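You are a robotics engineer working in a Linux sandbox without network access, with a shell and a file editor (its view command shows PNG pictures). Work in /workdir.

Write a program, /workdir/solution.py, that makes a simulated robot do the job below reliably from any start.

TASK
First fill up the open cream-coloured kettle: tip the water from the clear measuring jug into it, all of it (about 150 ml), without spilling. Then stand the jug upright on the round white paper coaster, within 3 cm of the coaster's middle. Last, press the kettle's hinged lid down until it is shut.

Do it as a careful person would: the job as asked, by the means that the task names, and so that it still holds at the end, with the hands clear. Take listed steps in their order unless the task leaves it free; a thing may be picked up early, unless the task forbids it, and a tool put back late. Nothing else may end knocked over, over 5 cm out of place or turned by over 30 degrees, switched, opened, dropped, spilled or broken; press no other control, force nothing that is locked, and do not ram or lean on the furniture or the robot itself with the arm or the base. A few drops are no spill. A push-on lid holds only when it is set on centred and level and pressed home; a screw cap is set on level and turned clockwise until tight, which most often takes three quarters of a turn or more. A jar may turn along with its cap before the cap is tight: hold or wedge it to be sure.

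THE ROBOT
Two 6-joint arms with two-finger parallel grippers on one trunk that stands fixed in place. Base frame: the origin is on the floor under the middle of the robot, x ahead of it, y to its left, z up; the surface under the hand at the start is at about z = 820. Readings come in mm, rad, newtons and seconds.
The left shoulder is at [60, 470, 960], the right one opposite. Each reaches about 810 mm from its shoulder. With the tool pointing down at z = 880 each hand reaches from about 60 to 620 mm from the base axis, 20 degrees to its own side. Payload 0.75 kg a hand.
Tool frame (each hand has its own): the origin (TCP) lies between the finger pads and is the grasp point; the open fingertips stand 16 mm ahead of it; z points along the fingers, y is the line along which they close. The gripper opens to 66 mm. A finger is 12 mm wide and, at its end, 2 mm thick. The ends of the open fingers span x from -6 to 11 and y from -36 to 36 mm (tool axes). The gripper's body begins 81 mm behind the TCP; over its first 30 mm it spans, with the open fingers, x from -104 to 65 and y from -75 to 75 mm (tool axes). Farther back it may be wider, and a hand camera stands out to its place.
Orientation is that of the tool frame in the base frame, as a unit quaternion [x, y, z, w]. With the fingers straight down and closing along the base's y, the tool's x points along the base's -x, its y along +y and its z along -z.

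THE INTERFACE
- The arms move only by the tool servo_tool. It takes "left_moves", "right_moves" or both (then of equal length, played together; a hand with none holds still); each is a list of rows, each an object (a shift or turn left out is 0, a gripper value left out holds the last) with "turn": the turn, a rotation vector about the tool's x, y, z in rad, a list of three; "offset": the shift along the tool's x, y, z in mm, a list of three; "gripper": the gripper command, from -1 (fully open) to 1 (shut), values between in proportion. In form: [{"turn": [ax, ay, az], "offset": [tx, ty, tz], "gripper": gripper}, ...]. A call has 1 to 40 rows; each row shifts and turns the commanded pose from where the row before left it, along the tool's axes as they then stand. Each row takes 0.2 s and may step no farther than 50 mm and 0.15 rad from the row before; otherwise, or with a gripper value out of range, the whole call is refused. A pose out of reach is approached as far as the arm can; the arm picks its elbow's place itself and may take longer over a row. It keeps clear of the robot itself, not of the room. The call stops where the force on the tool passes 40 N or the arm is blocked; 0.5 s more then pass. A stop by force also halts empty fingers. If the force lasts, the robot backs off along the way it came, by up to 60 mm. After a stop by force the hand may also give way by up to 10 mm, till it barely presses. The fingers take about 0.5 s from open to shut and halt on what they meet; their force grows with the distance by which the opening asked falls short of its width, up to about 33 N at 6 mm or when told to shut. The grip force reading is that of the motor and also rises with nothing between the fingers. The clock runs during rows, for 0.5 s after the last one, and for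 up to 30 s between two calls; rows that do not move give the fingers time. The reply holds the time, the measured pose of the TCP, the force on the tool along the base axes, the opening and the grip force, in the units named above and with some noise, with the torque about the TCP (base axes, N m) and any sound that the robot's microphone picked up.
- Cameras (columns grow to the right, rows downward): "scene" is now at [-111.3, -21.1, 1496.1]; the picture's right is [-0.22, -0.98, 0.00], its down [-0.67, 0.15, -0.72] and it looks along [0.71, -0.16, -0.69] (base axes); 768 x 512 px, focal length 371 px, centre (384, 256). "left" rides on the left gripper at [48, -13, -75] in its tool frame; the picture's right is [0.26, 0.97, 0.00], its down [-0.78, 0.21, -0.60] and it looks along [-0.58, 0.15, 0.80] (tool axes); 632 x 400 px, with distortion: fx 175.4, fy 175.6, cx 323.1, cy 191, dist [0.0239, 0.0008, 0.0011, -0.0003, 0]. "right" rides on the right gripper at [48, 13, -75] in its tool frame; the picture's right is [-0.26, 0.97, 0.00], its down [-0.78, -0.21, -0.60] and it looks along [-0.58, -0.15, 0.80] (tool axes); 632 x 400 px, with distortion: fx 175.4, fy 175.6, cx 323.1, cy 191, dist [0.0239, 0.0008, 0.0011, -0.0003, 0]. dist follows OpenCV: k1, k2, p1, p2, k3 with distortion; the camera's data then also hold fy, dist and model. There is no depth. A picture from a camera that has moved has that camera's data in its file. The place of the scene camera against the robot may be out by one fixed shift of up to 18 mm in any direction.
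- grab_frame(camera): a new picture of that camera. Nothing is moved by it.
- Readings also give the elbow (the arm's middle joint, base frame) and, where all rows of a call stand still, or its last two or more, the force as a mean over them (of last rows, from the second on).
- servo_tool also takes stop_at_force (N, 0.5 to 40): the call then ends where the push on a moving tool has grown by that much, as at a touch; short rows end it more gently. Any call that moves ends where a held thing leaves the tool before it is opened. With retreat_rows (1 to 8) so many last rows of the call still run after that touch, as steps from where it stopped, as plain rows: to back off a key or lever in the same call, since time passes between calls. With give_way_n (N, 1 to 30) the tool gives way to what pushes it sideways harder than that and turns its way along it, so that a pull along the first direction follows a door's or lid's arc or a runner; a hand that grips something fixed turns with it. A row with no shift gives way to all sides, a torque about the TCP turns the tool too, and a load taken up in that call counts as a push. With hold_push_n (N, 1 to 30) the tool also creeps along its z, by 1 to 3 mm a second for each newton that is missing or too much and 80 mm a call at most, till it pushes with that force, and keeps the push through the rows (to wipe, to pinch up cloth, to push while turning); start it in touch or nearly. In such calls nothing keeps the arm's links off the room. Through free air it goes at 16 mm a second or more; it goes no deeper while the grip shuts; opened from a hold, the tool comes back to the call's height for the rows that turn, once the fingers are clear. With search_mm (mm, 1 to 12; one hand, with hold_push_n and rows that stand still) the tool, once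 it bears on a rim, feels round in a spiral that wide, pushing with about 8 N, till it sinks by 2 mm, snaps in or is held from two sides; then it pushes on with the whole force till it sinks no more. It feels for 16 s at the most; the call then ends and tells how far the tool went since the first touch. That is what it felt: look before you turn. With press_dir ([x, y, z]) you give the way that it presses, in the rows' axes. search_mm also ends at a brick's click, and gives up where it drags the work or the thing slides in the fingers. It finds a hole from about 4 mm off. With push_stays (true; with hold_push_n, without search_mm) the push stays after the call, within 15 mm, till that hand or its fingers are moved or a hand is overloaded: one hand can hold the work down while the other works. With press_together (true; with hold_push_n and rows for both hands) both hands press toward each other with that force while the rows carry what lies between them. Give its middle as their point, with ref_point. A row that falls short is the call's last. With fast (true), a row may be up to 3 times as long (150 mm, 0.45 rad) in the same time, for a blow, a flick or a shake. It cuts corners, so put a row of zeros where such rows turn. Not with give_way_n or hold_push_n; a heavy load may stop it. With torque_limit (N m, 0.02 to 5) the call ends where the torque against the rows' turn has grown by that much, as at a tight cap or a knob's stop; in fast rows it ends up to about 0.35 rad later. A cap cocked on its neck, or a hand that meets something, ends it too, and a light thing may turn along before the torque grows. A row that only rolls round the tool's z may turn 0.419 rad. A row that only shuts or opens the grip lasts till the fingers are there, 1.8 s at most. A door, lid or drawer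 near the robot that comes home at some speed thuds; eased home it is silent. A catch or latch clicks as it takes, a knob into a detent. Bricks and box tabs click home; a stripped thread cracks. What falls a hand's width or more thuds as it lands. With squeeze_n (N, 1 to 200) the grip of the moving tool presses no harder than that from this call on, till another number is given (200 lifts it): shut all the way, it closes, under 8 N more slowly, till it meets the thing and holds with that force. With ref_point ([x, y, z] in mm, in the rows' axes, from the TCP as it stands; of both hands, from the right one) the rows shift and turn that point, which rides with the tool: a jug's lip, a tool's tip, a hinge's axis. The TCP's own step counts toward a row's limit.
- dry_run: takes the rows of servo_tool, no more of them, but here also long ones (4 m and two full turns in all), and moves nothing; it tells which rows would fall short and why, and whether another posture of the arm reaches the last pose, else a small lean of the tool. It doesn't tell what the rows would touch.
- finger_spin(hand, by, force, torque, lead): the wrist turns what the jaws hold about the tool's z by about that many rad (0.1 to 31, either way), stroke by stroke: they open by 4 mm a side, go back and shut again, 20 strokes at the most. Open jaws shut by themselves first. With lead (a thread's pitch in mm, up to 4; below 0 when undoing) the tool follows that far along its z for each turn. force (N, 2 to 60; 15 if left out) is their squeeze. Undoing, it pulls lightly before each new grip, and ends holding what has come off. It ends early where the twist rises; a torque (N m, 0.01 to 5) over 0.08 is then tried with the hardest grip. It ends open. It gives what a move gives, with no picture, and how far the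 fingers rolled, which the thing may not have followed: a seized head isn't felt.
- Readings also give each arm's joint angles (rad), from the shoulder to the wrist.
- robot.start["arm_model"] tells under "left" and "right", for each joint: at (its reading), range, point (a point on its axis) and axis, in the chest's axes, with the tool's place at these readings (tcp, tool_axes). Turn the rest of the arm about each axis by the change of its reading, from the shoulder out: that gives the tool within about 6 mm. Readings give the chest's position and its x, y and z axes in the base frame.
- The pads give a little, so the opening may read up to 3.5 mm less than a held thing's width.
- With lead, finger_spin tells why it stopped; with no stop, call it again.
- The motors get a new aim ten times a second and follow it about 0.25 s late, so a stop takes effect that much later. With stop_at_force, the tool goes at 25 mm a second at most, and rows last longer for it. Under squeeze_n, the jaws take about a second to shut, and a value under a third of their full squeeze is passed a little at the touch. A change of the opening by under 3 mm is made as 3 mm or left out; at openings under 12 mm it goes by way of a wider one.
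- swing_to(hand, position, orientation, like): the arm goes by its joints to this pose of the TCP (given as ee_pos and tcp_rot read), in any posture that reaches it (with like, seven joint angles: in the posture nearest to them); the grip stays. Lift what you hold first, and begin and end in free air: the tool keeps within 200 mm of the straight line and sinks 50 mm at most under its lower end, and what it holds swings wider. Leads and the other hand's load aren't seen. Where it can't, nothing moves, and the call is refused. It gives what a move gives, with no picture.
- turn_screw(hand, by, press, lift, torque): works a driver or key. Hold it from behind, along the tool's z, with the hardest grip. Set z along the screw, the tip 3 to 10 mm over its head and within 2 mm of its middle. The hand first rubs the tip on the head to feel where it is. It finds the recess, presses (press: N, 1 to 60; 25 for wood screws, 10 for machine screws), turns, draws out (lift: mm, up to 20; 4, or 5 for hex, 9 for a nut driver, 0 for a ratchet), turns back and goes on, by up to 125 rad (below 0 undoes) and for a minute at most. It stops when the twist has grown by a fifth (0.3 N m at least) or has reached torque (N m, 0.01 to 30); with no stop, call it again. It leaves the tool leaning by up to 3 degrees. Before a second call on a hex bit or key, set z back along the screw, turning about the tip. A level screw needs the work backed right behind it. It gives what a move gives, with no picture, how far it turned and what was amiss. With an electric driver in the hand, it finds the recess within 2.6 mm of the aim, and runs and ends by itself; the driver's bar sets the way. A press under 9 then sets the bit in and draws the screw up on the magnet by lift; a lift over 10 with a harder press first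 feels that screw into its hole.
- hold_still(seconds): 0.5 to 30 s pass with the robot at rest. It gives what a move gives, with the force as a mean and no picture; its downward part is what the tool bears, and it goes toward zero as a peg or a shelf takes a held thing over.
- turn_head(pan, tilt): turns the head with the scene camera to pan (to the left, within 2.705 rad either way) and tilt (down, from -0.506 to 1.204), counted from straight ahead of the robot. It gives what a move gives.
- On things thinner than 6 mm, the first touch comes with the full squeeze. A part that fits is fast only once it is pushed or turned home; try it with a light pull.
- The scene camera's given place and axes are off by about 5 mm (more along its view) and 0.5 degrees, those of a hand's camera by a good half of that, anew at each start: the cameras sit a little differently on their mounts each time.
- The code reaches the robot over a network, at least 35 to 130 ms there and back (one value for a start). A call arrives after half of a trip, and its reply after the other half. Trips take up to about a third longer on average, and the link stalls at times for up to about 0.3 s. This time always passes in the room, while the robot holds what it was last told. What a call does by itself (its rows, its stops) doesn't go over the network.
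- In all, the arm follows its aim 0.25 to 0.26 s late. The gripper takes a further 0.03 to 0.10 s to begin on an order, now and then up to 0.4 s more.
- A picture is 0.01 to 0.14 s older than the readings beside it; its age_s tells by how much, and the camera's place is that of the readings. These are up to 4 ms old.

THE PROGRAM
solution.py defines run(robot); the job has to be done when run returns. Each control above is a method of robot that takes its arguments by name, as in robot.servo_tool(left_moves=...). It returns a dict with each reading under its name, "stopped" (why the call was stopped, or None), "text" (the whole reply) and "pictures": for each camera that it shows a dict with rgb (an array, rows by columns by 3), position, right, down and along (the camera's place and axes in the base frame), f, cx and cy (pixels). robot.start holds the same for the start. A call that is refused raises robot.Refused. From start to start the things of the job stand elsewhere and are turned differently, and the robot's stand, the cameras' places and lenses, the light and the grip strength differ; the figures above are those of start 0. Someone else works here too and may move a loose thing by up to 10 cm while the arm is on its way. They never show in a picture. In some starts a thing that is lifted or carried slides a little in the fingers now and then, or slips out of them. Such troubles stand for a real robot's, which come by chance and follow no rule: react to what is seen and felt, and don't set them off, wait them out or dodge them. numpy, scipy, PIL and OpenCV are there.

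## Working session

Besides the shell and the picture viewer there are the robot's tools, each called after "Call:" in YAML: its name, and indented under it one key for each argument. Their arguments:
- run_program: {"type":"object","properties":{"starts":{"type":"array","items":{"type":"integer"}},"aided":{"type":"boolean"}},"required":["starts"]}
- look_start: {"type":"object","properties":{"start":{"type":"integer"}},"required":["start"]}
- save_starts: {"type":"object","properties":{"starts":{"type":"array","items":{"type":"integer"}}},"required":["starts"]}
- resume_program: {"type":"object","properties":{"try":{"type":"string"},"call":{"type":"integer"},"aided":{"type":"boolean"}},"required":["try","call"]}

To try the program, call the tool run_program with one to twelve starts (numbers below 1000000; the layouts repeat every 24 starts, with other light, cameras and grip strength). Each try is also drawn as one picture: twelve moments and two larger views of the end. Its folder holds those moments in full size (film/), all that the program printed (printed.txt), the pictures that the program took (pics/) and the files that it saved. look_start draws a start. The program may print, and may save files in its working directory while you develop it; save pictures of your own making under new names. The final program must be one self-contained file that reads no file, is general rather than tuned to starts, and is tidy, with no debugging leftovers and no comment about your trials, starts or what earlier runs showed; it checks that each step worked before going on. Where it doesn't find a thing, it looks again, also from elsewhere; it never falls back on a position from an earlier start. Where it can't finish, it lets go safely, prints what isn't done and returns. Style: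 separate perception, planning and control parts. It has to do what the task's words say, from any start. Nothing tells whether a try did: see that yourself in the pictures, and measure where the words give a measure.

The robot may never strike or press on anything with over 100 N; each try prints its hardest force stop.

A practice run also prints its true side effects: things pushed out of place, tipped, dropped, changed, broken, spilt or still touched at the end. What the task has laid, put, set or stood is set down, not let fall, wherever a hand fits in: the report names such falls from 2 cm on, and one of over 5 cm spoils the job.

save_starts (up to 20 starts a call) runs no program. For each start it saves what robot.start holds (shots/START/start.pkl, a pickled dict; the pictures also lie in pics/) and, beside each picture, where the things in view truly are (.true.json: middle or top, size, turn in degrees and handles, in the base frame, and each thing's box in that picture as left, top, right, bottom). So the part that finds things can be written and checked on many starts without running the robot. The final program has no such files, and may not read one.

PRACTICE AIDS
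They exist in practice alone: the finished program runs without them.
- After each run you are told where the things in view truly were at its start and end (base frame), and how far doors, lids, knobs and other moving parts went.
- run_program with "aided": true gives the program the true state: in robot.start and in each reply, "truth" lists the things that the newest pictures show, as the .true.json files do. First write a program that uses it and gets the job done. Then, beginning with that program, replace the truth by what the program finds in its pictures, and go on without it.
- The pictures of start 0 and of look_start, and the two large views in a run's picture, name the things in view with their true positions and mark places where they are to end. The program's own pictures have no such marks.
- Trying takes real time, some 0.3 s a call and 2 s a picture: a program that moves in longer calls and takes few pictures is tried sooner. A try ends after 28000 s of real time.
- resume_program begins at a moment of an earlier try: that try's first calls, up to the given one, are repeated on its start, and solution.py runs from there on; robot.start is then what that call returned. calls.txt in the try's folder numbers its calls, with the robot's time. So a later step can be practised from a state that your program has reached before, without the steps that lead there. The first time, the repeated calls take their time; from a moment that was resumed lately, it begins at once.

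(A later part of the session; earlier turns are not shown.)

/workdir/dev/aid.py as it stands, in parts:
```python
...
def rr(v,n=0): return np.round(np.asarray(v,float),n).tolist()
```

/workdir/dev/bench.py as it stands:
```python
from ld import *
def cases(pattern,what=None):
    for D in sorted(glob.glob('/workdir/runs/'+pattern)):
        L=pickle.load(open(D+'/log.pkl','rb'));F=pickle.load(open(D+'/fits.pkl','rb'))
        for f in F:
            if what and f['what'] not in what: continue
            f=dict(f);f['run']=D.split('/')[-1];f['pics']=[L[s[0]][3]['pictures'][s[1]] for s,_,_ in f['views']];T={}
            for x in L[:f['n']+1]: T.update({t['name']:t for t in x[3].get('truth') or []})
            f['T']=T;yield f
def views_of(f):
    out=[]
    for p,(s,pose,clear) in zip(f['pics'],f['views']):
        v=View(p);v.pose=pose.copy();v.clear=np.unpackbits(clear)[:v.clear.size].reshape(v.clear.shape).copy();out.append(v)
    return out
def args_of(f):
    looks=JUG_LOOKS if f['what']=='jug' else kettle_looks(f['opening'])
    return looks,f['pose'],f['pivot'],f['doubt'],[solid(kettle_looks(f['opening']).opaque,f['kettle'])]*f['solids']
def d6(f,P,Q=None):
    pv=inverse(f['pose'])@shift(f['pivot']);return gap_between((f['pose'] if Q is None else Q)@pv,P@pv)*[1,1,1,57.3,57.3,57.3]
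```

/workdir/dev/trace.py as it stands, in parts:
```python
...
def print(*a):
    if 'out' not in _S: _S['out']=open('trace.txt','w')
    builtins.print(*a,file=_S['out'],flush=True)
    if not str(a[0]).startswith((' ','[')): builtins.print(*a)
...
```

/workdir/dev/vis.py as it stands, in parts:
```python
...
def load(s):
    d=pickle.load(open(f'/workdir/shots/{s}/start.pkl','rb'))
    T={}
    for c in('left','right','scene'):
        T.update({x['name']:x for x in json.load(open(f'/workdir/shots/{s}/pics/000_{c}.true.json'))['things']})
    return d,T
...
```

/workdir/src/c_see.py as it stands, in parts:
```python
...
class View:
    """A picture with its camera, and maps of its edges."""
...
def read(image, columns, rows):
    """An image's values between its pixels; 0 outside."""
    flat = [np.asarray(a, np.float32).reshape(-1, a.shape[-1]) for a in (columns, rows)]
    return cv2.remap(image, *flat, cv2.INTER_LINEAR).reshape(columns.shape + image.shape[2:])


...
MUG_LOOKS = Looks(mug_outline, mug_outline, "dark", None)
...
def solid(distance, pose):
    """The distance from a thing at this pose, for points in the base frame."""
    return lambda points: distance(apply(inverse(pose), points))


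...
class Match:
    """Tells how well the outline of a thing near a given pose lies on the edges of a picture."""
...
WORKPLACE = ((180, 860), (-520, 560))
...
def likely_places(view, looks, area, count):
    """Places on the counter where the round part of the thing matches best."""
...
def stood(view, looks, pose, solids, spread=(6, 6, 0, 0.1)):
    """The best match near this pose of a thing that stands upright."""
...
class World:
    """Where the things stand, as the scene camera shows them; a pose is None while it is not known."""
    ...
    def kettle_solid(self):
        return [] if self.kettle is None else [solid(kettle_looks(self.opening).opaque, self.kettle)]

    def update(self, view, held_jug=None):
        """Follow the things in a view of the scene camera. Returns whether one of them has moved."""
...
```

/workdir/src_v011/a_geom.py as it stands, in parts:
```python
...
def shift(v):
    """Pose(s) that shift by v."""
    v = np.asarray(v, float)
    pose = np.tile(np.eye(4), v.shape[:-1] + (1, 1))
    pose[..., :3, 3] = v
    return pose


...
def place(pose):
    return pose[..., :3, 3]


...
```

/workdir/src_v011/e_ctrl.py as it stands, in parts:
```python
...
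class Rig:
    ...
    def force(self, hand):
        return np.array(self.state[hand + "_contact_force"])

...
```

```bash
cd /workdir && cat dev/aid.py dev/trace.py dev/ld.py dev/l2.py dev/feas.py; ls runs shots | head -80
```

```text
import pickle
class Spy:
    """Records every call, for offline work."""
    def __init__(s,robot):
        s.r=robot; s.start=robot.start; s.Refused=robot.Refused; s.log=[('start','',{},robot.start)]; s.tag=''
    def __getattr__(s,n):
        def f(**k):
            d=getattr(s.r,n)(**k); s.log.append((n,s.tag,k,d))
            if 'clock' in d:
                extra=[l for l in d['text'].split('\n') if not l.startswith(('left_','right_','chest','head','clock','left joints','right joints'))]
                if extra or d['stopped']: print('     NOTE',len(s.log)-1,d['stopped'],extra)
            return d
        return f
    def truth(s,name,fresh=False):
        for n,t,k,d in s.log[::-1]:
            for x in (d.get('truth') or []):
                if x['name']==name: return x
            if fresh and d.get('truth'): return None
    def save(s): pickle.dump(s.log,open('log.pkl','wb'))
def true_kettle(k): return standing(*k['centre'][:2],k['yaw']*DEG+np.pi,820)@shift([31.5,0,0])
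def true_jug(j,guess=None):
    c,h=np.array(j['centre']),np.array(j['handles'][0])
    if guess is None: return standing(c[0],c[1],j['yaw']*DEG+np.pi,c[2]-72.5)@shift([11.5,0,0])
    from scipy.optimize import least_squares
    def P(v): return nudged(guess,np.r_[0,0,0,v])
    def f(v):
        R=P(v)[:3,:3]
        yaw=np.arctan2(-R[1,0],-R[0,0])
        return np.r_[R@[-80,0,7.5]-(h-c),(np.arccos(R[2,2])/DEG-j['tilt'])*1.5,wrap(yaw-j['yaw']*DEG)/DEG*np.hypot(R[0,0],R[1,0])*1.5,v*3]
    J=P(least_squares(f,np.zeros(3)).x); J[:3,3]=c-J[:3,:3]@[-11.5,0,72.5]; return J
def rr(v,n=0): return np.round(np.asarray(v,float),n).tolist()


# ---- development tracing (not part of the final program)
_run=run; _S={}
import builtins
def print(*a):
    if 'out' not in _S: _S['out']=open('trace.txt','w')
    builtins.print(*a,file=_S['out'],flush=True)
    if not str(a[0]).startswith((' ','[')): builtins.print(*a)
_vi=View.__init__
def _vinit(self,picture):
    _vi(self,picture)
    self.src=next(((i,c) for i in range(len(_S['spy'].log)-1,-1,-1) for c,p in (_S['spy'].log[i][3].get('pictures') or {}).items() if p is picture),None)
View.__init__=_vinit
def _pv(v): return (v.src,v.pose.copy(),np.packbits(v.clear))
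def _d6(v): return rr(np.asarray(v)*[1,1,1,57.3,57.3,57.3],1)
def _wrap(cls,name,before=None,after=None):
    f=getattr(cls,name)
    def g(self,*a,**k):
        if before: before(self,*a,**k)
        r=f(self,*a,**k)
        if after: after(self,r,*a,**k)
        return r
    setattr(cls,name,g)
def _n(): return len(_S['spy'].log)-1
def _pose(P): return None if P is None else rr(np.r_[place(P)[:2],heading(P)/DEG])
for _m in ('fill_kettle','stand_jug_on_coaster','shut_lid','reach_for_jug','take','put','touch_down','let_go','pour','put_aside','recover','carry','travel','withdraw'):
    def _b(self,*a,_m=_m,**k):
        ex=''
        if _m!='travel': _S['spy'].tag=_m
        if _m=='take': ex=a[0]+' g%s'%[i for i,g in enumerate(HANDLE_GRIPS+RIM_GRIPS) if g is a[1]]
        if _m=='put': ex=_pose(a[0])
        if _m=='pour': ex=(rr(wrap(a[0].azimuth-heading(self.world.kettle))/DEG),rr(a[0].lip),rr(a[0].margin))
        if _m=='travel':
            if self.rig.miss(a[0],a[1])<25: return
            ex=(a[0],rr(place(a[1])),rr(a[1][:3,2],2))
        print(f'[{_n()} t{self.rig.state["clock"]}] {_m}',ex)
    if hasattr(Job,_m): _wrap(Job,_m,_b)
def _af(self,r,hand,path,*a,**k):
    goal=np.reshape(path,(-1,4,4))[-1]
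    print(f'      {_n()} follow {hand} err',_d6(gap_between(goal,self.tool(hand))),'lag',rr(self.lag(hand)[:3]),'F',rr(self.force(hand)),'w',self.width(hand))
_wrap(Rig,'follow',None,_af)
def _ap(self,r,hand,aims,*a,**k):
    if len(aims)<=4 and _S['spy'].tag in('touch_down','shut_lid','let_go','take'): print(f'      {_n()} play {hand} z {place(self.tool(hand))[2]:.1f} lag',rr(self.lag(hand)[:3]),'F',rr(self.force(hand)),'w',self.width(hand))
_wrap(Rig,'play',None,_ap)
_locate=locate
def locate(views,looks,pose,pivot,doubt,solids=()):
    f=_locate(views,looks,pose,pivot,doubt,solids); p=inverse(pose)@shift(pivot)
    w=_S['job'].world
    _S.setdefault('fits',[]).append(dict(n=_n(),tag=_S['spy'].tag,views=[_pv(v) for v in views],what='jug' if looks is JUG_LOOKS else 'kettle',pose=pose,pivot=pivot,doubt=doubt,solids=len(solids),kettle=w.kettle,opening=w.opening,found=f.pose,q=f.quality))
    print(f'      {_n()} locate {"jug" if looks is JUG_LOOKS else "kettle"} x{len(views)} q{f.quality:.2f}',_d6(gap_between(pose@p,f.pose@p)))
    return f
def _truth(self,*a,**k):
    spy=_S['spy']; j=spy.truth('measuring jug')
    if j is None or self.holder is None: return
    Jb=self.held_jug(); Jt=true_jug(j,Jb); Kt=true_kettle(spy.truth('kettle')); K=self.world.kettle
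    if spy.tag in('pour','carry','travel') and lean(Jb)>0.5:
        lb,lt=(apply(inverse(k)@J,JUG_LIP[None])[0] for k,J in((K,Jb),(Kt,Jt)))
        print('        TRUE lip',rr(lt),'believed',rr(lb),'tip',rr(lean(Jt)/DEG),rr(lean(Jb)/DEG))
    else: print('        TRUE jug-belief',_d6(gap_between(Jb,Jt)),'z',rr(place(Jt)[2]-820,1),'tilt',rr(lean(Jt)/DEG))
_wrap(Job,'watch_held_jug',None,_truth)
def _cg(self,r):
    print('        grip',_d6(untwist(self.grip.pose)*[1,1,1,0,0,0])[:3],'w',self.rig.width(self.holder)); _truth(self)
_wrap(Job,'check_grip',None,_cg)
def _up(self,r,*a,**k):
    spy=_S['spy']; out=''
    if spy.truth('kettle'):
        c=spy.truth('right coaster'); out=('TRUE',_pose(true_kettle(spy.truth('kettle'))),_pose(true_jug(spy.truth('measuring jug'))),c and rr(c['top'][:2]))
    print(f'    {_n()} world K',_pose(self.kettle),'J',_pose(self.jug),'C',_pose(self.coaster),'CHANGED' if r else '',*out)
def _bu(self,view,held_jug=None,*a,**k):
    _S.setdefault('fits',[]).append(dict(n=_n(),tag=_S['spy'].tag,what='world',views=[_pv(view)],held=held_jug,state=dict(self.__dict__)))
_wrap(World,'update',_bu,_up)
_wrap(Job,'__init__',lambda self,*a:_S.update(job=self))
def run(robot):
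    _S['spy']=spy=Spy(robot)
    try: _run(spy)
    finally:
        spy.save(); pickle.dump(_S.get('fits'),open('fits.pkl','wb'))
import sys,glob,time;sys.path.insert(0,'/workdir/dev')
exec(''.join(open(f).read() for f in sorted(glob.glob('/workdir/src/[a-c]_*.py'))))
try: exec(''.join(open(f).read() for f in sorted(glob.glob('/workdir/src/[d-y]_*.py'))))
except Exception as e: print('LATER PARTS',repr(e))
exec(open('/workdir/dev/aid.py').read())
import vis,pickle,json
def layout(s):
    T={}
    for k in (s%24,s%24+24):
        if k<40: T.update(vis.load(k)[1])
    J=true_jug(T['measuring jug']);K=true_kettle(T['kettle'])
    c=T.get('right coaster',{}).get('top',[600,250,820])
    return J,K,np.array(c),T
def draw(view,pic,items,R=None,Z=3,label=''):
    im=(255*(pic['rgb'][:,:,::-1]/255.)**0.75).astype(np.uint8)
    pts=[np.transpose(view.pixels(m.points,p)) for m,p in items]
    if R:
        c=np.concatenate(pts);c=np.round((c.min(0)+c.max(0))/2)-R
        im=cv2.warpAffine(im,np.array([[Z,0,-c[0]*Z],[0,Z,-c[1]*Z]],float),(int(2*R*Z),int(2*R*Z)),flags=cv2.INTER_CUBIC)
    else:
        c=np.zeros(2);im=cv2.warpAffine(im,np.array([[Z,0,0],[0,Z,0]],float),(int(im.shape[1]*Z),int(im.shape[0]*Z)),flags=cv2.INTER_CUBIC)
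    for P in pts:
        for u in np.clip((P-c)*Z,-9999,9999): cv2.circle(im,(int(u[0]*8),int(u[1]*8)),8,(0,0,255),-1,cv2.LINE_AA,3)
    cv2.putText(im,label,(4,16),0,0.5,(0,255,255),1)
    return im
def frames(run):
    """(index, tag, camera, picture, truth dict, latest readings)"""
    L=pickle.load(open(glob.glob(f'/workdir/runs/{run}*/log.pkl')[0],'rb'));T={}
    for i,(n,t,k,d) in enumerate(L):
        if 'left_ee_pos' in d: st=d
        T=dict(T);T.update({x['name']:x for x in d.get('truth') or []})
        for c,p in (d.get('pictures') or {}).items(): yield i,t,c,p,T,st
def tool_of(st,h):
    T=shift(st[h+'_ee_pos']);T[:3,:3]=Rotation.from_quat(st[h+'_tcp_rot']).as_matrix();return T
from bench import *
def prof(view,kettle):
    return [Match(view, Looks(partial(lid_outline, opening=o), None, "dark", None), kettle).quality(shift(square(2, 2)) @ kettle, 0.7).max() for o in np.linspace(20 * DEG, LID_OPEN, 13)]
for s in range(0,40):
    st=pickle.load(open(f'/workdir/shots/{s}/start.pkl','rb'));v=View(st['pictures']['scene']);w=World();w.update(v);w.chart_counter(v)
    p=prof(v,w.kettle);print(s,'lid %.2f other %.2f'%(p[-1],max(p[:-3])),rr(lid_opening(v,w.kettle)/DEG),'mugs',[rr(m[:2]) for m in w.mugs],end=' ')
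    c0=w.coaster;w.coaster=None
    hv=hand_view(st['pictures']['left'],tool_of(st,'left'),66);seen=locate([hv],JUG_LOOKS,w.jug,place(tool_of(st,'left')),(13,.06),w.kettle_solid())
    hv.pose=w.jug@inverse(seen.pose)@hv.pose;w.update_coaster(hv,w.jug);J,K,C,T=layout(s)
    print('| hand q%.2f'%seen.quality,None if w.coaster is None else rr((place(w.coaster)-place(w.jug)-C+place(J))[:2]),'scene',c0 is not None)
from ld import *
def spots_of(J,K):
    p=place(J)[:2];g=np.array([(x,y) for x in(0,-50,-100,50,100,150) for y in (0,-60,-120,30)])+p
    return g[g[:,0]>=min(p[0],place(K)[0])]
def gi(g): return [i for i,x in enumerate(HANDLE_GRIPS+RIM_GRIPS) if x is g][0]
def ds(J): return (place(J)[:2].round().tolist(),round(heading(J)/DEG))
for s in map(int,sys.argv[1:] or range(24)):
  J,K,c,T=layout(s);t=time.time();out=[];v=View(vis.load(s)[0]["pictures"]["scene"]);j=stood(v,JUG_LOOKS,J,(),(12,12,0,.03)).pose;sp=free_spots(v,bare_counter(v,place(j)-[0,120,0]),j,shift(c))+place(J)-place(j);out.append(str(len(sp)))
  try:
    p=plan_pour(J,K,sp,True)
    if p.target is not None:
        out.append(f'STAGE {p.hand} g{gi(p.grip)} {ds(J)}->{ds(p.target)}');J=p.target;p=plan_pour(J,K,sp,False)
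    h,g,_=p;S=Space(h,K);JL=shift(LIFT*UP)@J;po=choose_pour(S,g,JL);w=pour_worth(S,[po],[g])[0,0]
    P0=pour_poses(K,po.azimuth,po.lip,POUR_TIPS)[0]
    path,room=S.carry_path(g.pose,JL,P0)
    out.append(f'pour {h} g{gi(g)} take {take_room(S,J,[g])[0]:.1f} w{w:.2f} m{po.margin:.0f} route {room:.1f}')
    tg=plan_onto_coaster(S,g,P0,c)
    if tg is None:
        tg=plan_hand_over(S,g,P0,c,sp);out.append(f'down {ds(tg)}')
        m=plan_to_coaster(tg,K,c,sp);out.append(f'{m.hand} g{gi(m.grip)} {ds(m.target)}')
    else: out.append(f'coaster {ds(tg)}')
  except Exception as e: out.append(repr(e))
  print(s,' | '.join(out),round(time.time()-t,1))
runs:
003_start0
004_start2
005_start2
006_start2
007_start0
007_start12
007_start14
007_start4
008_start4
009_start2
010_start2
010_start4
011_start0
011_start1
011_start12
011_start14
011_start3
011_start5
011_start8
011_start9

shots:
0
1
10
11
12
13
14
15
16
17
18
19
2
20
21
22
23
24
25
26
27
28
29
3
30
31
32
33
34
35
36
37
38
39
4
5
6
7
8
9
```

```bash
cd /workdir && python3 - <<'E'
import re
p='dev/trace.py';s=open(p).read()
s=s.replace("rr(self.force(hand))","rr(self.state[hand+'_contact_force'])")
s=s.replace("('fill_kettle','stand_jug_on_coaster','shut_lid','reach_for_jug','take','put','touch_down','let_go','pour','put_aside','recover','carry','travel','withdraw')",
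"('fill_kettle','stand_jug_on_coaster','shut_lid','reach_for_jug','take','put','touch_down','steer_in','post_observer','press_lid','clear_hands','give_up','look_for_coaster','pour','put_aside','carry','travel','withdraw')")
s=s.replace("('touch_down','shut_lid','let_go','take')","('touch_down','press_lid','withdraw','steer_in','take')")
open(p,'w').write(s)
E
cat dev/bench.py dev/vis.py dev/c2.py dev/replay.py; ls runs/011_start0 runs/011_start0/pics | head -40; cat shots/0/pics/000_scene.true.json
```

```text
from ld import *
def cases(pattern,what=None):
    for D in sorted(glob.glob('/workdir/runs/'+pattern)):
        L=pickle.load(open(D+'/log.pkl','rb'));F=pickle.load(open(D+'/fits.pkl','rb'))
        for f in F:
            if what and f['what'] not in what: continue
            f=dict(f);f['run']=D.split('/')[-1];f['pics']=[L[s[0]][3]['pictures'][s[1]] for s,_,_ in f['views']];T={}
            for x in L[:f['n']+1]: T.update({t['name']:t for t in x[3].get('truth') or []})
            f['T']=T;yield f
def views_of(f):
    out=[]
    for p,(s,pose,clear) in zip(f['pics'],f['views']):
        v=View(p);v.pose=pose.copy();v.clear=np.unpackbits(clear)[:v.clear.size].reshape(v.clear.shape).copy();out.append(v)
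    return out
def args_of(f):
    looks=JUG_LOOKS if f['what']=='jug' else kettle_looks(f['opening'])
    return looks,f['pose'],f['pivot'],f['doubt'],[solid(kettle_looks(f['opening']).opaque,f['kettle'])]*f['solids']
def d6(f,P,Q=None):
    pv=inverse(f['pose'])@shift(f['pivot']);return gap_between((f['pose'] if Q is None else Q)@pv,P@pv)*[1,1,1,57.3,57.3,57.3]
import numpy as np,cv2,pickle,json
from scipy.spatial.transform import Rotation as Rot
from mont import mont
def project(pic,P):
    P=np.asarray(P,float)-np.asarray(pic['position'])
    x=P@pic['right'];y=P@pic['down'];z=P@pic['along']
    z=np.maximum(z,1e-3);x=x/z;y=y/z
    if 'dist' in pic:
        k1,k2,p1,p2,k3=pic['dist'];r=x*x+y*y;g=1+k1*r+k2*r*r+k3*r**3
        x,y=x*g+2*p1*x*y+p2*(r+2*x*x),y*g+p1*(r+2*y*y)+2*p2*x*y
    return np.stack([pic['f']*x+pic['cx'],pic.get('fy',pic['f'])*y+pic['cy']],-1)
def ray(pic,uv):
    uv=np.asarray(uv,float).reshape(-1,1,2)
    K=np.array([[pic['f'],0,pic['cx']],[0,pic.get('fy',pic['f']),pic['cy']],[0,0,1]])
    n=cv2.undistortPoints(uv,K,np.asarray(pic.get('dist',np.zeros(5)),float))[:,0]
    return n[:,:1]*pic['right']+n[:,1:]*pic['down']+pic['along']
def onz(pic,uv,z):
    r=ray(pic,uv);p=np.asarray(pic['position']);return p+r*((z-p[2])/r[:,2:])
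def load(s):
    d=pickle.load(open(f'/workdir/shots/{s}/start.pkl','rb'))
    T={}
    for c in('left','right','scene'):
        T.update({x['name']:x for x in json.load(open(f'/workdir/shots/{s}/pics/000_{c}.true.json'))['things']})
    return d,T
def Rz(a): return Rot.from_rotvec([0,0,a]).as_matrix()
def circle(r,z,n=60,x=0):
    a=np.linspace(0,2*np.pi,n);return np.c_[x+r*np.cos(a),r*np.sin(a),np.full(n,z)]
def overlay(pic,curves,centre,R,Z,gain=1.3,dots=False):
    im=pic['rgb'][:,:,::-1];c=np.round(centre).astype(int)
    M=np.array([[Z,0,-(c[0]-R)*Z],[0,Z,-(c[1]-R)*Z]],float)
    o=cv2.warpAffine(np.ascontiguousarray(im),M,(2*R*Z,2*R*Z),flags=cv2.INTER_CUBIC);o=np.clip(o*gain,0,255).astype(np.uint8)
    for P in curves:
        uv=(project(pic,P)-0.5-(c-R))*Z
        uv=np.clip(uv,-1e4,1e4)
        if dots:
            for u in uv: cv2.circle(o,(int(u[0]),int(u[1])),1,(0,0,255),-1)
        else: cv2.polylines(o,[np.round(uv*8).astype(np.int32)],False,(0,0,255),1,cv2.LINE_AA,3)
    return o
from bench import *
p=pickle.load(open('/workdir/shots/3/start.pkl','rb'))['pictures']['scene'];v=View(p)
def foot(c,r):
    d=v.pose[:3,:3]@[(c-384)/371,(r-256)/371,1];return (place(v.pose)+d*(820-place(v.pose)[2])/d[2]-[347,398,0])[:2]
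CL={'grey mug':((183-15,92+5),42,95),'grey handle':((183+40,92-15),15,85),'white mug':(foot(402,190),45,95),'bottle':(foot(406,166),34,220),'spray':(foot(448,164),42,240),'cup':(foot(257,140),35,190),'dryer1':((289,-600),40,75),'dryer2':((240,-680),40,75),'dryer3':((300,-700),40,75)}
if len(sys.argv)<3: print({k:rr(v[0]) for k,v in CL.items()})
OFF=[(447,348),(447,298),(347,398),(347,398),(447,348),(397,298),(397,398),(397,298),(397,348),(347,398),(447,348),(347,298),(497,348),(497,448),(397,348),(397,448),(347,398),(347,398),(397,348),(447,398),(347,398),(397,348),(347,398),(397,348)]
for D in sorted(glob.glob('/workdir/runs/'+sys.argv[1])):
    L=pickle.load(open(D+'/log.pkl','rb'));o=np.array(OFF[int(D.split('start')[1])%24]);best={}
    st=L[0][3]
    for i,(n,t,k,d) in enumerate(L):
        if n=='servo_tool':
            for h in HANDS:
                if h+'_moves' in k:
                    P=tool_of(st,h);Ps=[]
                    for r in k[h+'_moves']: P=P@twist(r['offset']+r['turn']);Ps.append(P)
                    Ps=np.array(Ps);g=gap_between(Ps[-1],tool_of(d,h));Ps=nudged(Ps,np.linspace(0,1,len(Ps))[:,None]*g)
                    b,r=arm_balls(h,Ps)
                    for name,(c,R,H) in CL.items():
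                        gap=(from_prism(norm(b[...,:2]-o-c)-R,b[...,2]-820-H)-r).min()
                        if gap<best.get(name,(1e9,))[0]: best[name]=(round(gap),i,t,h)
        if 'left_ee_pos' in d: st=d
    print(D.split('/')[-1],{k:v for k,v in best.items() if v[0]<45})
import sys,pickle,os,glob
src=open('/workdir/solution.py').read()
for D in sys.argv[1:]:
    D=os.path.abspath(D);L=pickle.load(open(D+'/log.pkl','rb'))
    class R:
        start=L[0][3];i=0
        class Refused(Exception): pass
        def __getattr__(s,n):
            def f(**k):
                s.i+=1;assert L[s.i][0]==n,(s.i,n,L[s.i][0]);return L[s.i][3]
            return f
    os.chdir(D);g={'__name__':'sol'};exec(src,g);g['Spy'].save=lambda s:None;g['run'](R());os.chdir('/workdir')
runs/011_start0:
calls.txt
film
film.png
fits.pkl
log.pkl
pics
printed.txt
solution.py
trace.txt

runs/011_start0/pics:
000_left.json
000_left.png
000_right.json
000_right.png
000_scene.json
000_scene.png
001_scene.json
001_scene.png
004_scene.json
004_scene.png
005_right.json
005_right.png
007_right.json
007_right.png
010_right.json
010_right.png
012_right.json
012_right.png
014_right.json
014_right.png
018_right.json
018_right.png
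019_scene.json
019_scene.png
022_right.json
022_right.png
023_scene.json
023_scene.png
{"time_s": 0.0, "things": [{"name": "measuring jug", "centre": [370.0, 144.0, 892.0], "size": [173.0, 120.0, 145.0], "yaw": -90.0, "tilt": 0, "foot_top_z": [820.0, 965.0], "handles": [[370.0, 64.0, 900.0]], "box": [184, 280, 292, 371]}, {"name": "kettle", "centre": [475.0, -147.0, 918.0], "size": [219.0, 156.0, 196.0], "yaw": 11.0, "tilt": 0, "foot_top_z": [820.0, 1016.0], "handles": [[567.0, -130.0, 933.0]], "box": [352, 213, 420, 323]}, {"name": "right coaster", "top": [661.0, 212.0, 820.0], "size": [96.0, 96.0], "yaw": -172.0}, {"name": "kettle lid", "centre": [496.0, -143.0, 1076.0], "handles": [[517.0, -139.0, 1096.0]], "moves": "turns", "axis": [-0.19, 0.98, 0.0], "pivot": [504.0, -142.0, 1019.0], "now": 81.8, "shut_open": [0.0, 82.0], "box": [346, 168, 403, 216]}, {"name": "cleaning cloth", "centre": [447.0, 348.0, 823.0], "corners": [[557.0, 456.0, 823.0], [337.0, 463.0, 823.0], [331.0, 245.0, 823.0], [551.0, 238.0, 823.0]], "top_z": 825.0, "own_corners": [[337.0, 463.0, 823.0], [331.0, 245.0, 823.0], [551.0, 238.0, 823.0], [557.0, 456.0, 823.0]], "lies_open": 1.0, "box": [77, 290, 215, 396]}, {"name": "mirror cloth", "centre": [447.0, 608.0, 823.0], "corners": [[557.0, 715.0, 823.0], [337.0, 723.0, 823.0], [330.0, 506.0, 823.0], [550.0, 498.0, 823.0]], "top_z": 825.0, "own_corners": [[337.0, 723.0, 823.0], [330.0, 506.0, 823.0], [550.0, 498.0, 823.0], [557.0, 715.0, 823.0]], "lies_open": 1.0, "box": [0, 310, 94, 411]}, {"name": "mug", "centre": [630.0, 440.0, 867.0], "size": [116.0, 78.0, 95.0], "yaw": -20.0, "tilt": 0, "foot_top_z": [820.0, 915.0], "handles": [[680.0, 422.0, 875.0]], "box": [86, 244, 144, 298]}]}
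```

View /workdir/start0/pics/000_scene.png

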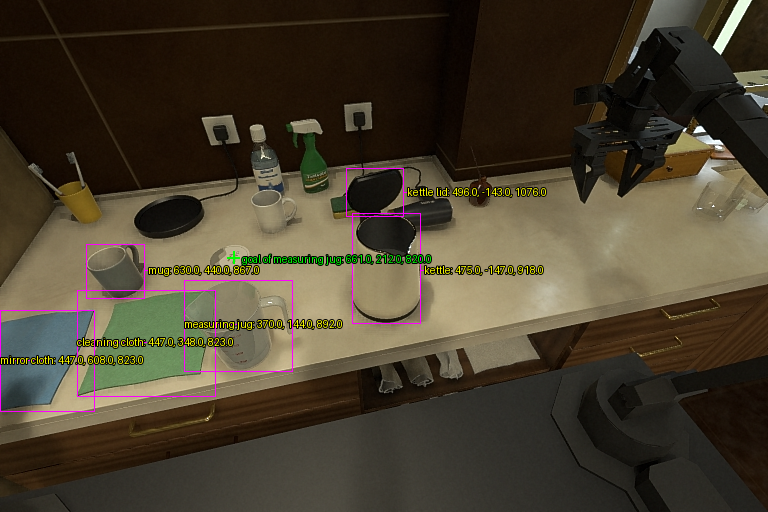

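View /workdir/start0/pics/000_left.png

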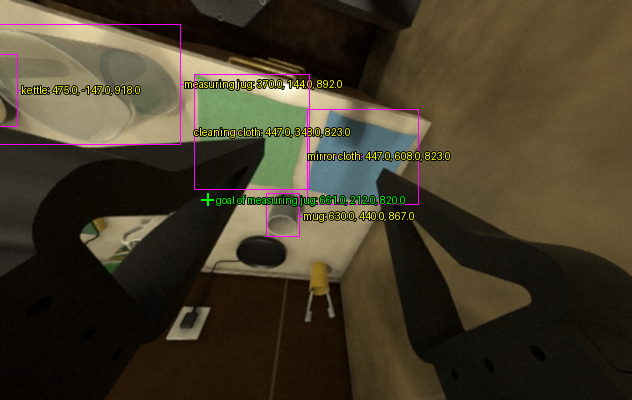

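```bash
cd /workdir/dev && cat > m2.py <<'E'
from bench import *
OFF=[(447,348),(447,298),(347,398),(347,398),(447,348),(397,298),(397,398),(397,298),(397,348),(347,398),(447,348),(347,298),(497,348),(497,448),(397,348),(397,448),(347,398),(347,398),(397,348),(447,398),(347,398),(397,348),(347,398),(397,348)]
for s in range(0,40):
    st=pickle.load(open(f'/workdir/shots/{s}/start.pkl','rb'));v=View(st['pictures']['scene']);w=World();w.update(v)
    solids=w.kettle_solid()+[solid(from_jug,w.jug)]
    spots=[spot for spot in likely_places(v,MUG_LOOKS,WORKPLACE,6)]
    out=[]
    for sp in spots:
        f=stood(v,MUG_LOOKS,shift(sp),solids,(5,5,0,0));m=Match(v,MUG_LOOKS,f.pose,solids)
        if f.quality>0.3: out.append('%s q%.2f sh%.2f d%d'%(rr(place(f.pose)[:2]-OFF[s%24]),f.quality,m.share,min(far(sp[None])[0] for far in solids)))
    print(s,out)
E
OMP_NUM_THREADS=1 python3 m2.py
```

```text
0 ['[164.0, 112.0] q0.64 sh1.00 d333', '[329.0, -237.0] q0.47 sh1.00 d306', '[465.0, -376.0] q0.41 sh1.00 d346']
1 ['[171.0, 101.0] q0.63 sh1.00 d341', '[334.0, -248.0] q0.47 sh1.00 d259', '[95.0, -479.0] q0.36 sh0.58 d7', '[467.0, -386.0] q0.43 sh1.00 d360']
2 ['[182.0, 99.0] q0.63 sh1.00 d353', '[336.0, -251.0] q0.45 sh1.00 d285', '[476.0, -392.0] q0.42 sh1.00 d348', '[367.0, -653.0] q0.34 sh1.00 d304', '[567.0, -244.0] q0.43 sh1.00 d473']
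3 ['[172.0, 114.0] q0.60 sh1.00 d308', '[329.0, -233.0] q0.49 sh1.00 d284', '[564.0, -225.0] q0.46 sh1.00 d495', '[361.0, -627.0] q0.38 sh1.00 d303', '[469.0, -372.0] q0.42 sh1.00 d371', '[385.0, -462.0] q0.36 sh1.00 d285']
4 ['[166.0, 91.0] q0.60 sh1.00 d360', '[324.0, -257.0] q0.48 sh1.00 d342', '[348.0, -653.0] q0.39 sh0.87 d355', '[462.0, -398.0] q0.40 sh1.00 d434']
5 ['[190.0, 99.0] q0.63 sh1.00 d308', '[357.0, -252.0] q0.53 sh1.00 d305', '[497.0, -392.0] q0.43 sh1.00 d418', '[408.0, -469.0] q0.35 sh1.00 d326', '[524.0, 283.0] q0.51 sh1.00 d654', '[-71.0, -221.0] q0.32 sh0.88 d27']
6 ['[176.0, 114.0] q0.63 sh1.00 d289', '[337.0, -241.0] q0.49 sh1.00 d259', '[474.0, -385.0] q0.41 sh1.00 d435', '[368.0, -655.0] q0.33 sh1.00 d345', '[265.0, -452.0] q0.31 sh0.95 d233', '[499.0, -245.0] q0.30 sh1.00 d419']
7 ['[175.0, 98.0] q0.58 sh1.00 d382', '[337.0, -252.0] q0.50 sh1.00 d245', '[510.0, 282.0] q0.47 sh1.00 d741', '[-103.0, -256.0] q0.32 sh0.75 d-9', '[372.0, -650.0] q0.31 sh0.93 d231', '[476.0, -391.0] q0.34 sh1.00 d263']
8 ['[188.0, 101.0] q0.60 sh1.00 d344', '[350.0, -249.0] q0.45 sh1.00 d255', '[110.0, -561.0] q0.45 sh0.75 d40', '[379.0, -651.0] q0.32 sh1.00 d286', '[520.0, 284.0] q0.47 sh1.00 d699', '[-92.0, -233.0] q0.34 sh0.77 d-5']
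9 ['[163.0, 106.0] q0.62 sh1.00 d289', '[326.0, -243.0] q0.47 sh1.00 d219', '[469.0, -384.0] q0.44 sh1.00 d397', '[564.0, -235.0] q0.44 sh1.00 d456', '[518.0, -241.0] q0.35 sh1.00 d414', '[138.0, -675.0] q0.33 sh0.90 d117']
10 ['[188.0, 91.0] q0.59 sh1.00 d341', '[345.0, -258.0] q0.46 sh1.00 d304', '[399.0, -471.0] q0.34 sh0.89 d240', '[377.0, -622.0] q0.39 sh0.72 d246']
11 ['[174.0, 84.0] q0.56 sh1.00 d346', '[331.0, -265.0] q0.48 sh1.00 d340', '[505.0, 263.0] q0.49 sh1.00 d700', '[470.0, -403.0] q0.42 sh1.00 d424', '[-94.0, -234.0] q0.31 sh0.73 d-10', '[565.0, -265.0] q0.42 sh1.00 d558']
12 ['[179.0, 89.0] q0.57 sh1.00 d318', '[341.0, -254.0] q0.47 sh1.00 d322', '[334.0, -825.0] q0.35 sh1.00 d259', '[-264.0, -440.0] q0.31 sh1.00 d248', '[-63.0, -225.0] q0.35 sh0.76 d-10']
13 ['[195.0, 117.0] q0.64 sh1.00 d357', '[355.0, -234.0] q0.47 sh1.00 d332', '[52.0, -434.0] q0.46 sh0.74 d32', '[272.0, -450.0] q0.42 sh0.73 d203', '[376.0, -648.0] q0.30 sh1.00 d311']
14 ['[149.0, 92.0] q0.55 sh1.00 d301', '[127.0, -671.0] q0.36 sh0.72 d163', '[476.0, 273.0] q0.46 sh1.00 d594', '[454.0, -391.0] q0.43 sh1.00 d320', '[-31.0, -607.0] q0.42 sh0.78 d42', '[315.0, -252.0] q0.47 sh0.76 d155']
15 ['[179.0, 103.0] q0.61 sh1.00 d370', '[342.0, -246.0] q0.44 sh1.00 d369', '[372.0, -654.0] q0.32 sh0.96 d332', '[481.0, -387.0] q0.36 sh1.00 d458', '[392.0, -480.0] q0.31 sh1.00 d347']
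16 ['[165.0, 92.0] q0.64 sh1.00 d345', '[325.0, -253.0] q0.47 sh1.00 d281', '[370.0, -658.0] q0.37 sh1.00 d251', '[562.0, -245.0] q0.43 sh1.00 d476', '[120.0, -415.0] q0.43 sh0.64 d30', '[512.0, -252.0] q0.38 sh1.00 d430']
17 ['[166.0, 99.0] q0.64 sh1.00 d324', '[325.0, -248.0] q0.46 sh1.00 d280', '[559.0, -242.0] q0.41 sh1.00 d495', '[359.0, -647.0] q0.35 sh0.98 d273', '[511.0, -248.0] q0.39 sh1.00 d447', '[469.0, -390.0] q0.42 sh1.00 d367']
18 ['[177.0, 108.0] q0.58 sh1.00 d280', '[503.0, 289.0] q0.48 sh1.00 d620', '[340.0, -234.0] q0.46 sh1.00 d256', '[371.0, -630.0] q0.36 sh1.00 d357', '[273.0, -442.0] q0.35 sh0.93 d232']
19 ['[173.0, 114.0] q0.64 sh1.00 d276', '[336.0, -238.0] q0.48 sh1.00 d240', '[364.0, -652.0] q0.35 sh1.00 d286', '[467.0, -381.0] q0.40 sh1.00 d365']
20 ['[161.0, 103.0] q0.60 sh1.00 d282', '[550.0, -233.0] q0.45 sh1.00 d479', '[318.0, -243.0] q0.42 sh1.00 d251', '[374.0, -469.0] q0.36 sh1.00 d248', '[457.0, -382.0] q0.40 sh1.00 d359', '[505.0, -240.0] q0.34 sh1.00 d438']
21 ['[170.0, 99.0] q0.54 sh1.00 d288', '[497.0, 280.0] q0.45 sh1.00 d599', '[332.0, -245.0] q0.42 sh0.88 d179', '[469.0, -384.0] q0.40 sh1.00 d349', '[370.0, -638.0] q0.38 sh0.82 d296']
22 ['[170.0, 90.0] q0.61 sh1.00 d374', '[332.0, -258.0] q0.48 sh1.00 d298', '[373.0, -657.0] q0.39 sh1.00 d254', '[-103.0, -277.0] q0.36 sh0.75 d-9', '[146.0, -472.0] q0.41 sh0.77 d50', '[476.0, -398.0] q0.40 sh1.00 d373']
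23 ['[164.0, 94.0] q0.66 sh1.00 d280', '[325.0, -254.0] q0.50 sh1.00 d267', '[488.0, 274.0] q0.48 sh1.00 d626', '[467.0, -393.0] q0.44 sh1.00 d403', '[28.0, -431.0] q0.36 sh0.57 d6', '[363.0, -651.0] q0.34 sh1.00 d306']
24 ['[154.0, 97.0] q0.54 sh1.00 d322', '[313.0, -247.0] q0.45 sh1.00 d301', '[-122.0, -207.0] q0.32 sh0.77 d0', '[446.0, -385.0] q0.39 sh1.00 d339', '[469.0, 272.0] q0.41 sh1.00 d664']
25 ['[166.0, 95.0] q0.58 sh1.00 d340', '[331.0, -251.0] q0.53 sh1.00 d254', '[104.0, -489.0] q0.32 sh0.49 d6', '[468.0, -388.0] q0.44 sh1.00 d358', '[385.0, -466.0] q0.31 sh1.00 d259']
26 ['[170.0, 113.0] q0.59 sh1.00 d351', '[330.0, -233.0] q0.48 sh1.00 d289', '[564.0, -226.0] q0.46 sh1.00 d482', '[469.0, -374.0] q0.43 sh1.00 d349', '[365.0, -629.0] q0.36 sh1.00 d306', '[-112.0, -225.0] q0.31 sh0.76 d-8']
27 ['[162.0, 121.0] q0.65 sh1.00 d313', '[323.0, -228.0] q0.42 sh1.00 d288', '[560.0, -217.0] q0.42 sh1.00 d504', '[364.0, -638.0] q0.35 sh1.00 d319', '[464.0, -371.0] q0.42 sh1.00 d370', '[512.0, -225.0] q0.36 sh1.00 d456']
28 ['[169.0, 109.0] q0.61 sh1.00 d360', '[330.0, -238.0] q0.47 sh1.00 d345', '[356.0, -636.0] q0.34 sh0.90 d356', '[465.0, -378.0] q0.40 sh1.00 d428']
29 ['[163.0, 85.0] q0.59 sh1.00 d301', '[321.0, -258.0] q0.45 sh1.00 d295', '[487.0, 266.0] q0.46 sh1.00 d647', '[462.0, -396.0] q0.42 sh1.00 d406', '[361.0, -648.0] q0.35 sh0.97 d338']
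30 ['[172.0, 103.0] q0.61 sh1.00 d287', '[332.0, -243.0] q0.46 sh1.00 d251', '[366.0, -646.0] q0.37 sh1.00 d329', '[474.0, -384.0] q0.44 sh1.00 d432', '[494.0, -245.0] q0.33 sh1.00 d411']
31 ['[162.0, 96.0] q0.55 sh1.00 d370', '[318.0, -250.0] q0.47 sh1.00 d238', '[489.0, 272.0] q0.46 sh1.00 d725', '[454.0, -390.0] q0.42 sh1.00 d254', '[-112.0, -250.0] q0.34 sh0.69 d-13', '[350.0, -640.0] q0.35 sh0.92 d225']
32 ['[189.0, 103.0] q0.58 sh1.00 d347', '[351.0, -245.0] q0.44 sh1.00 d253', '[391.0, -649.0] q0.35 sh1.00 d296', '[-89.0, -230.0] q0.34 sh0.77 d-2', '[117.0, -558.0] q0.40 sh0.76 d45', '[520.0, 288.0] q0.46 sh1.00 d700']
33 ['[161.0, 97.0] q0.60 sh1.00 d284', '[319.0, -245.0] q0.44 sh1.00 d212', '[554.0, -235.0] q0.43 sh1.00 d449', '[463.0, -384.0] q0.43 sh1.00 d391']
34 ['[186.0, 105.0] q0.66 sh1.00 d353', '[348.0, -251.0] q0.45 sh1.00 d320', '[376.0, -612.0] q0.40 sh0.67 d247']
35 ['[187.0, 83.0] q0.60 sh1.00 d344', '[513.0, 258.0] q0.53 sh1.00 d692', '[349.0, -265.0] q0.46 sh1.00 d346', '[486.0, -406.0] q0.45 sh1.00 d420', '[-82.0, -243.0] q0.34 sh0.76 d-7', '[565.0, 287.0] q0.36 sh1.00 d748']
36 ['[166.0, 101.0] q0.56 sh1.00 d316', '[323.0, -245.0] q0.45 sh1.00 d318', '[306.0, -829.0] q0.32 sh1.00 d259', '[-277.0, -427.0] q0.31 sh1.00 d244', '[-80.0, -215.0] q0.32 sh0.76 d-11']
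37 ['[190.0, 115.0] q0.69 sh1.00 d366', '[348.0, -240.0] q0.44 sh1.00 d333', '[42.0, -441.0] q0.46 sh0.71 d32', '[367.0, -659.0] q0.34 sh1.00 d318', '[258.0, -459.0] q0.38 sh0.68 d201']
38 ['[166.0, 117.0] q0.59 sh1.00 d310', '[498.0, 299.0] q0.51 sh1.00 d608', '[-28.0, -582.0] q0.44 sh0.77 d33', '[350.0, -625.0] q0.37 sh1.00 d335', '[455.0, -373.0] q0.44 sh1.00 d312', '[127.0, -646.0] q0.38 sh0.89 d159']
39 ['[175.0, 95.0] q0.60 sh1.00 d364', '[331.0, -251.0] q0.43 sh1.00 d360', '[468.0, -393.0] q0.41 sh1.00 d447', '[513.0, -249.0] q0.34 sh1.00 d542']
```

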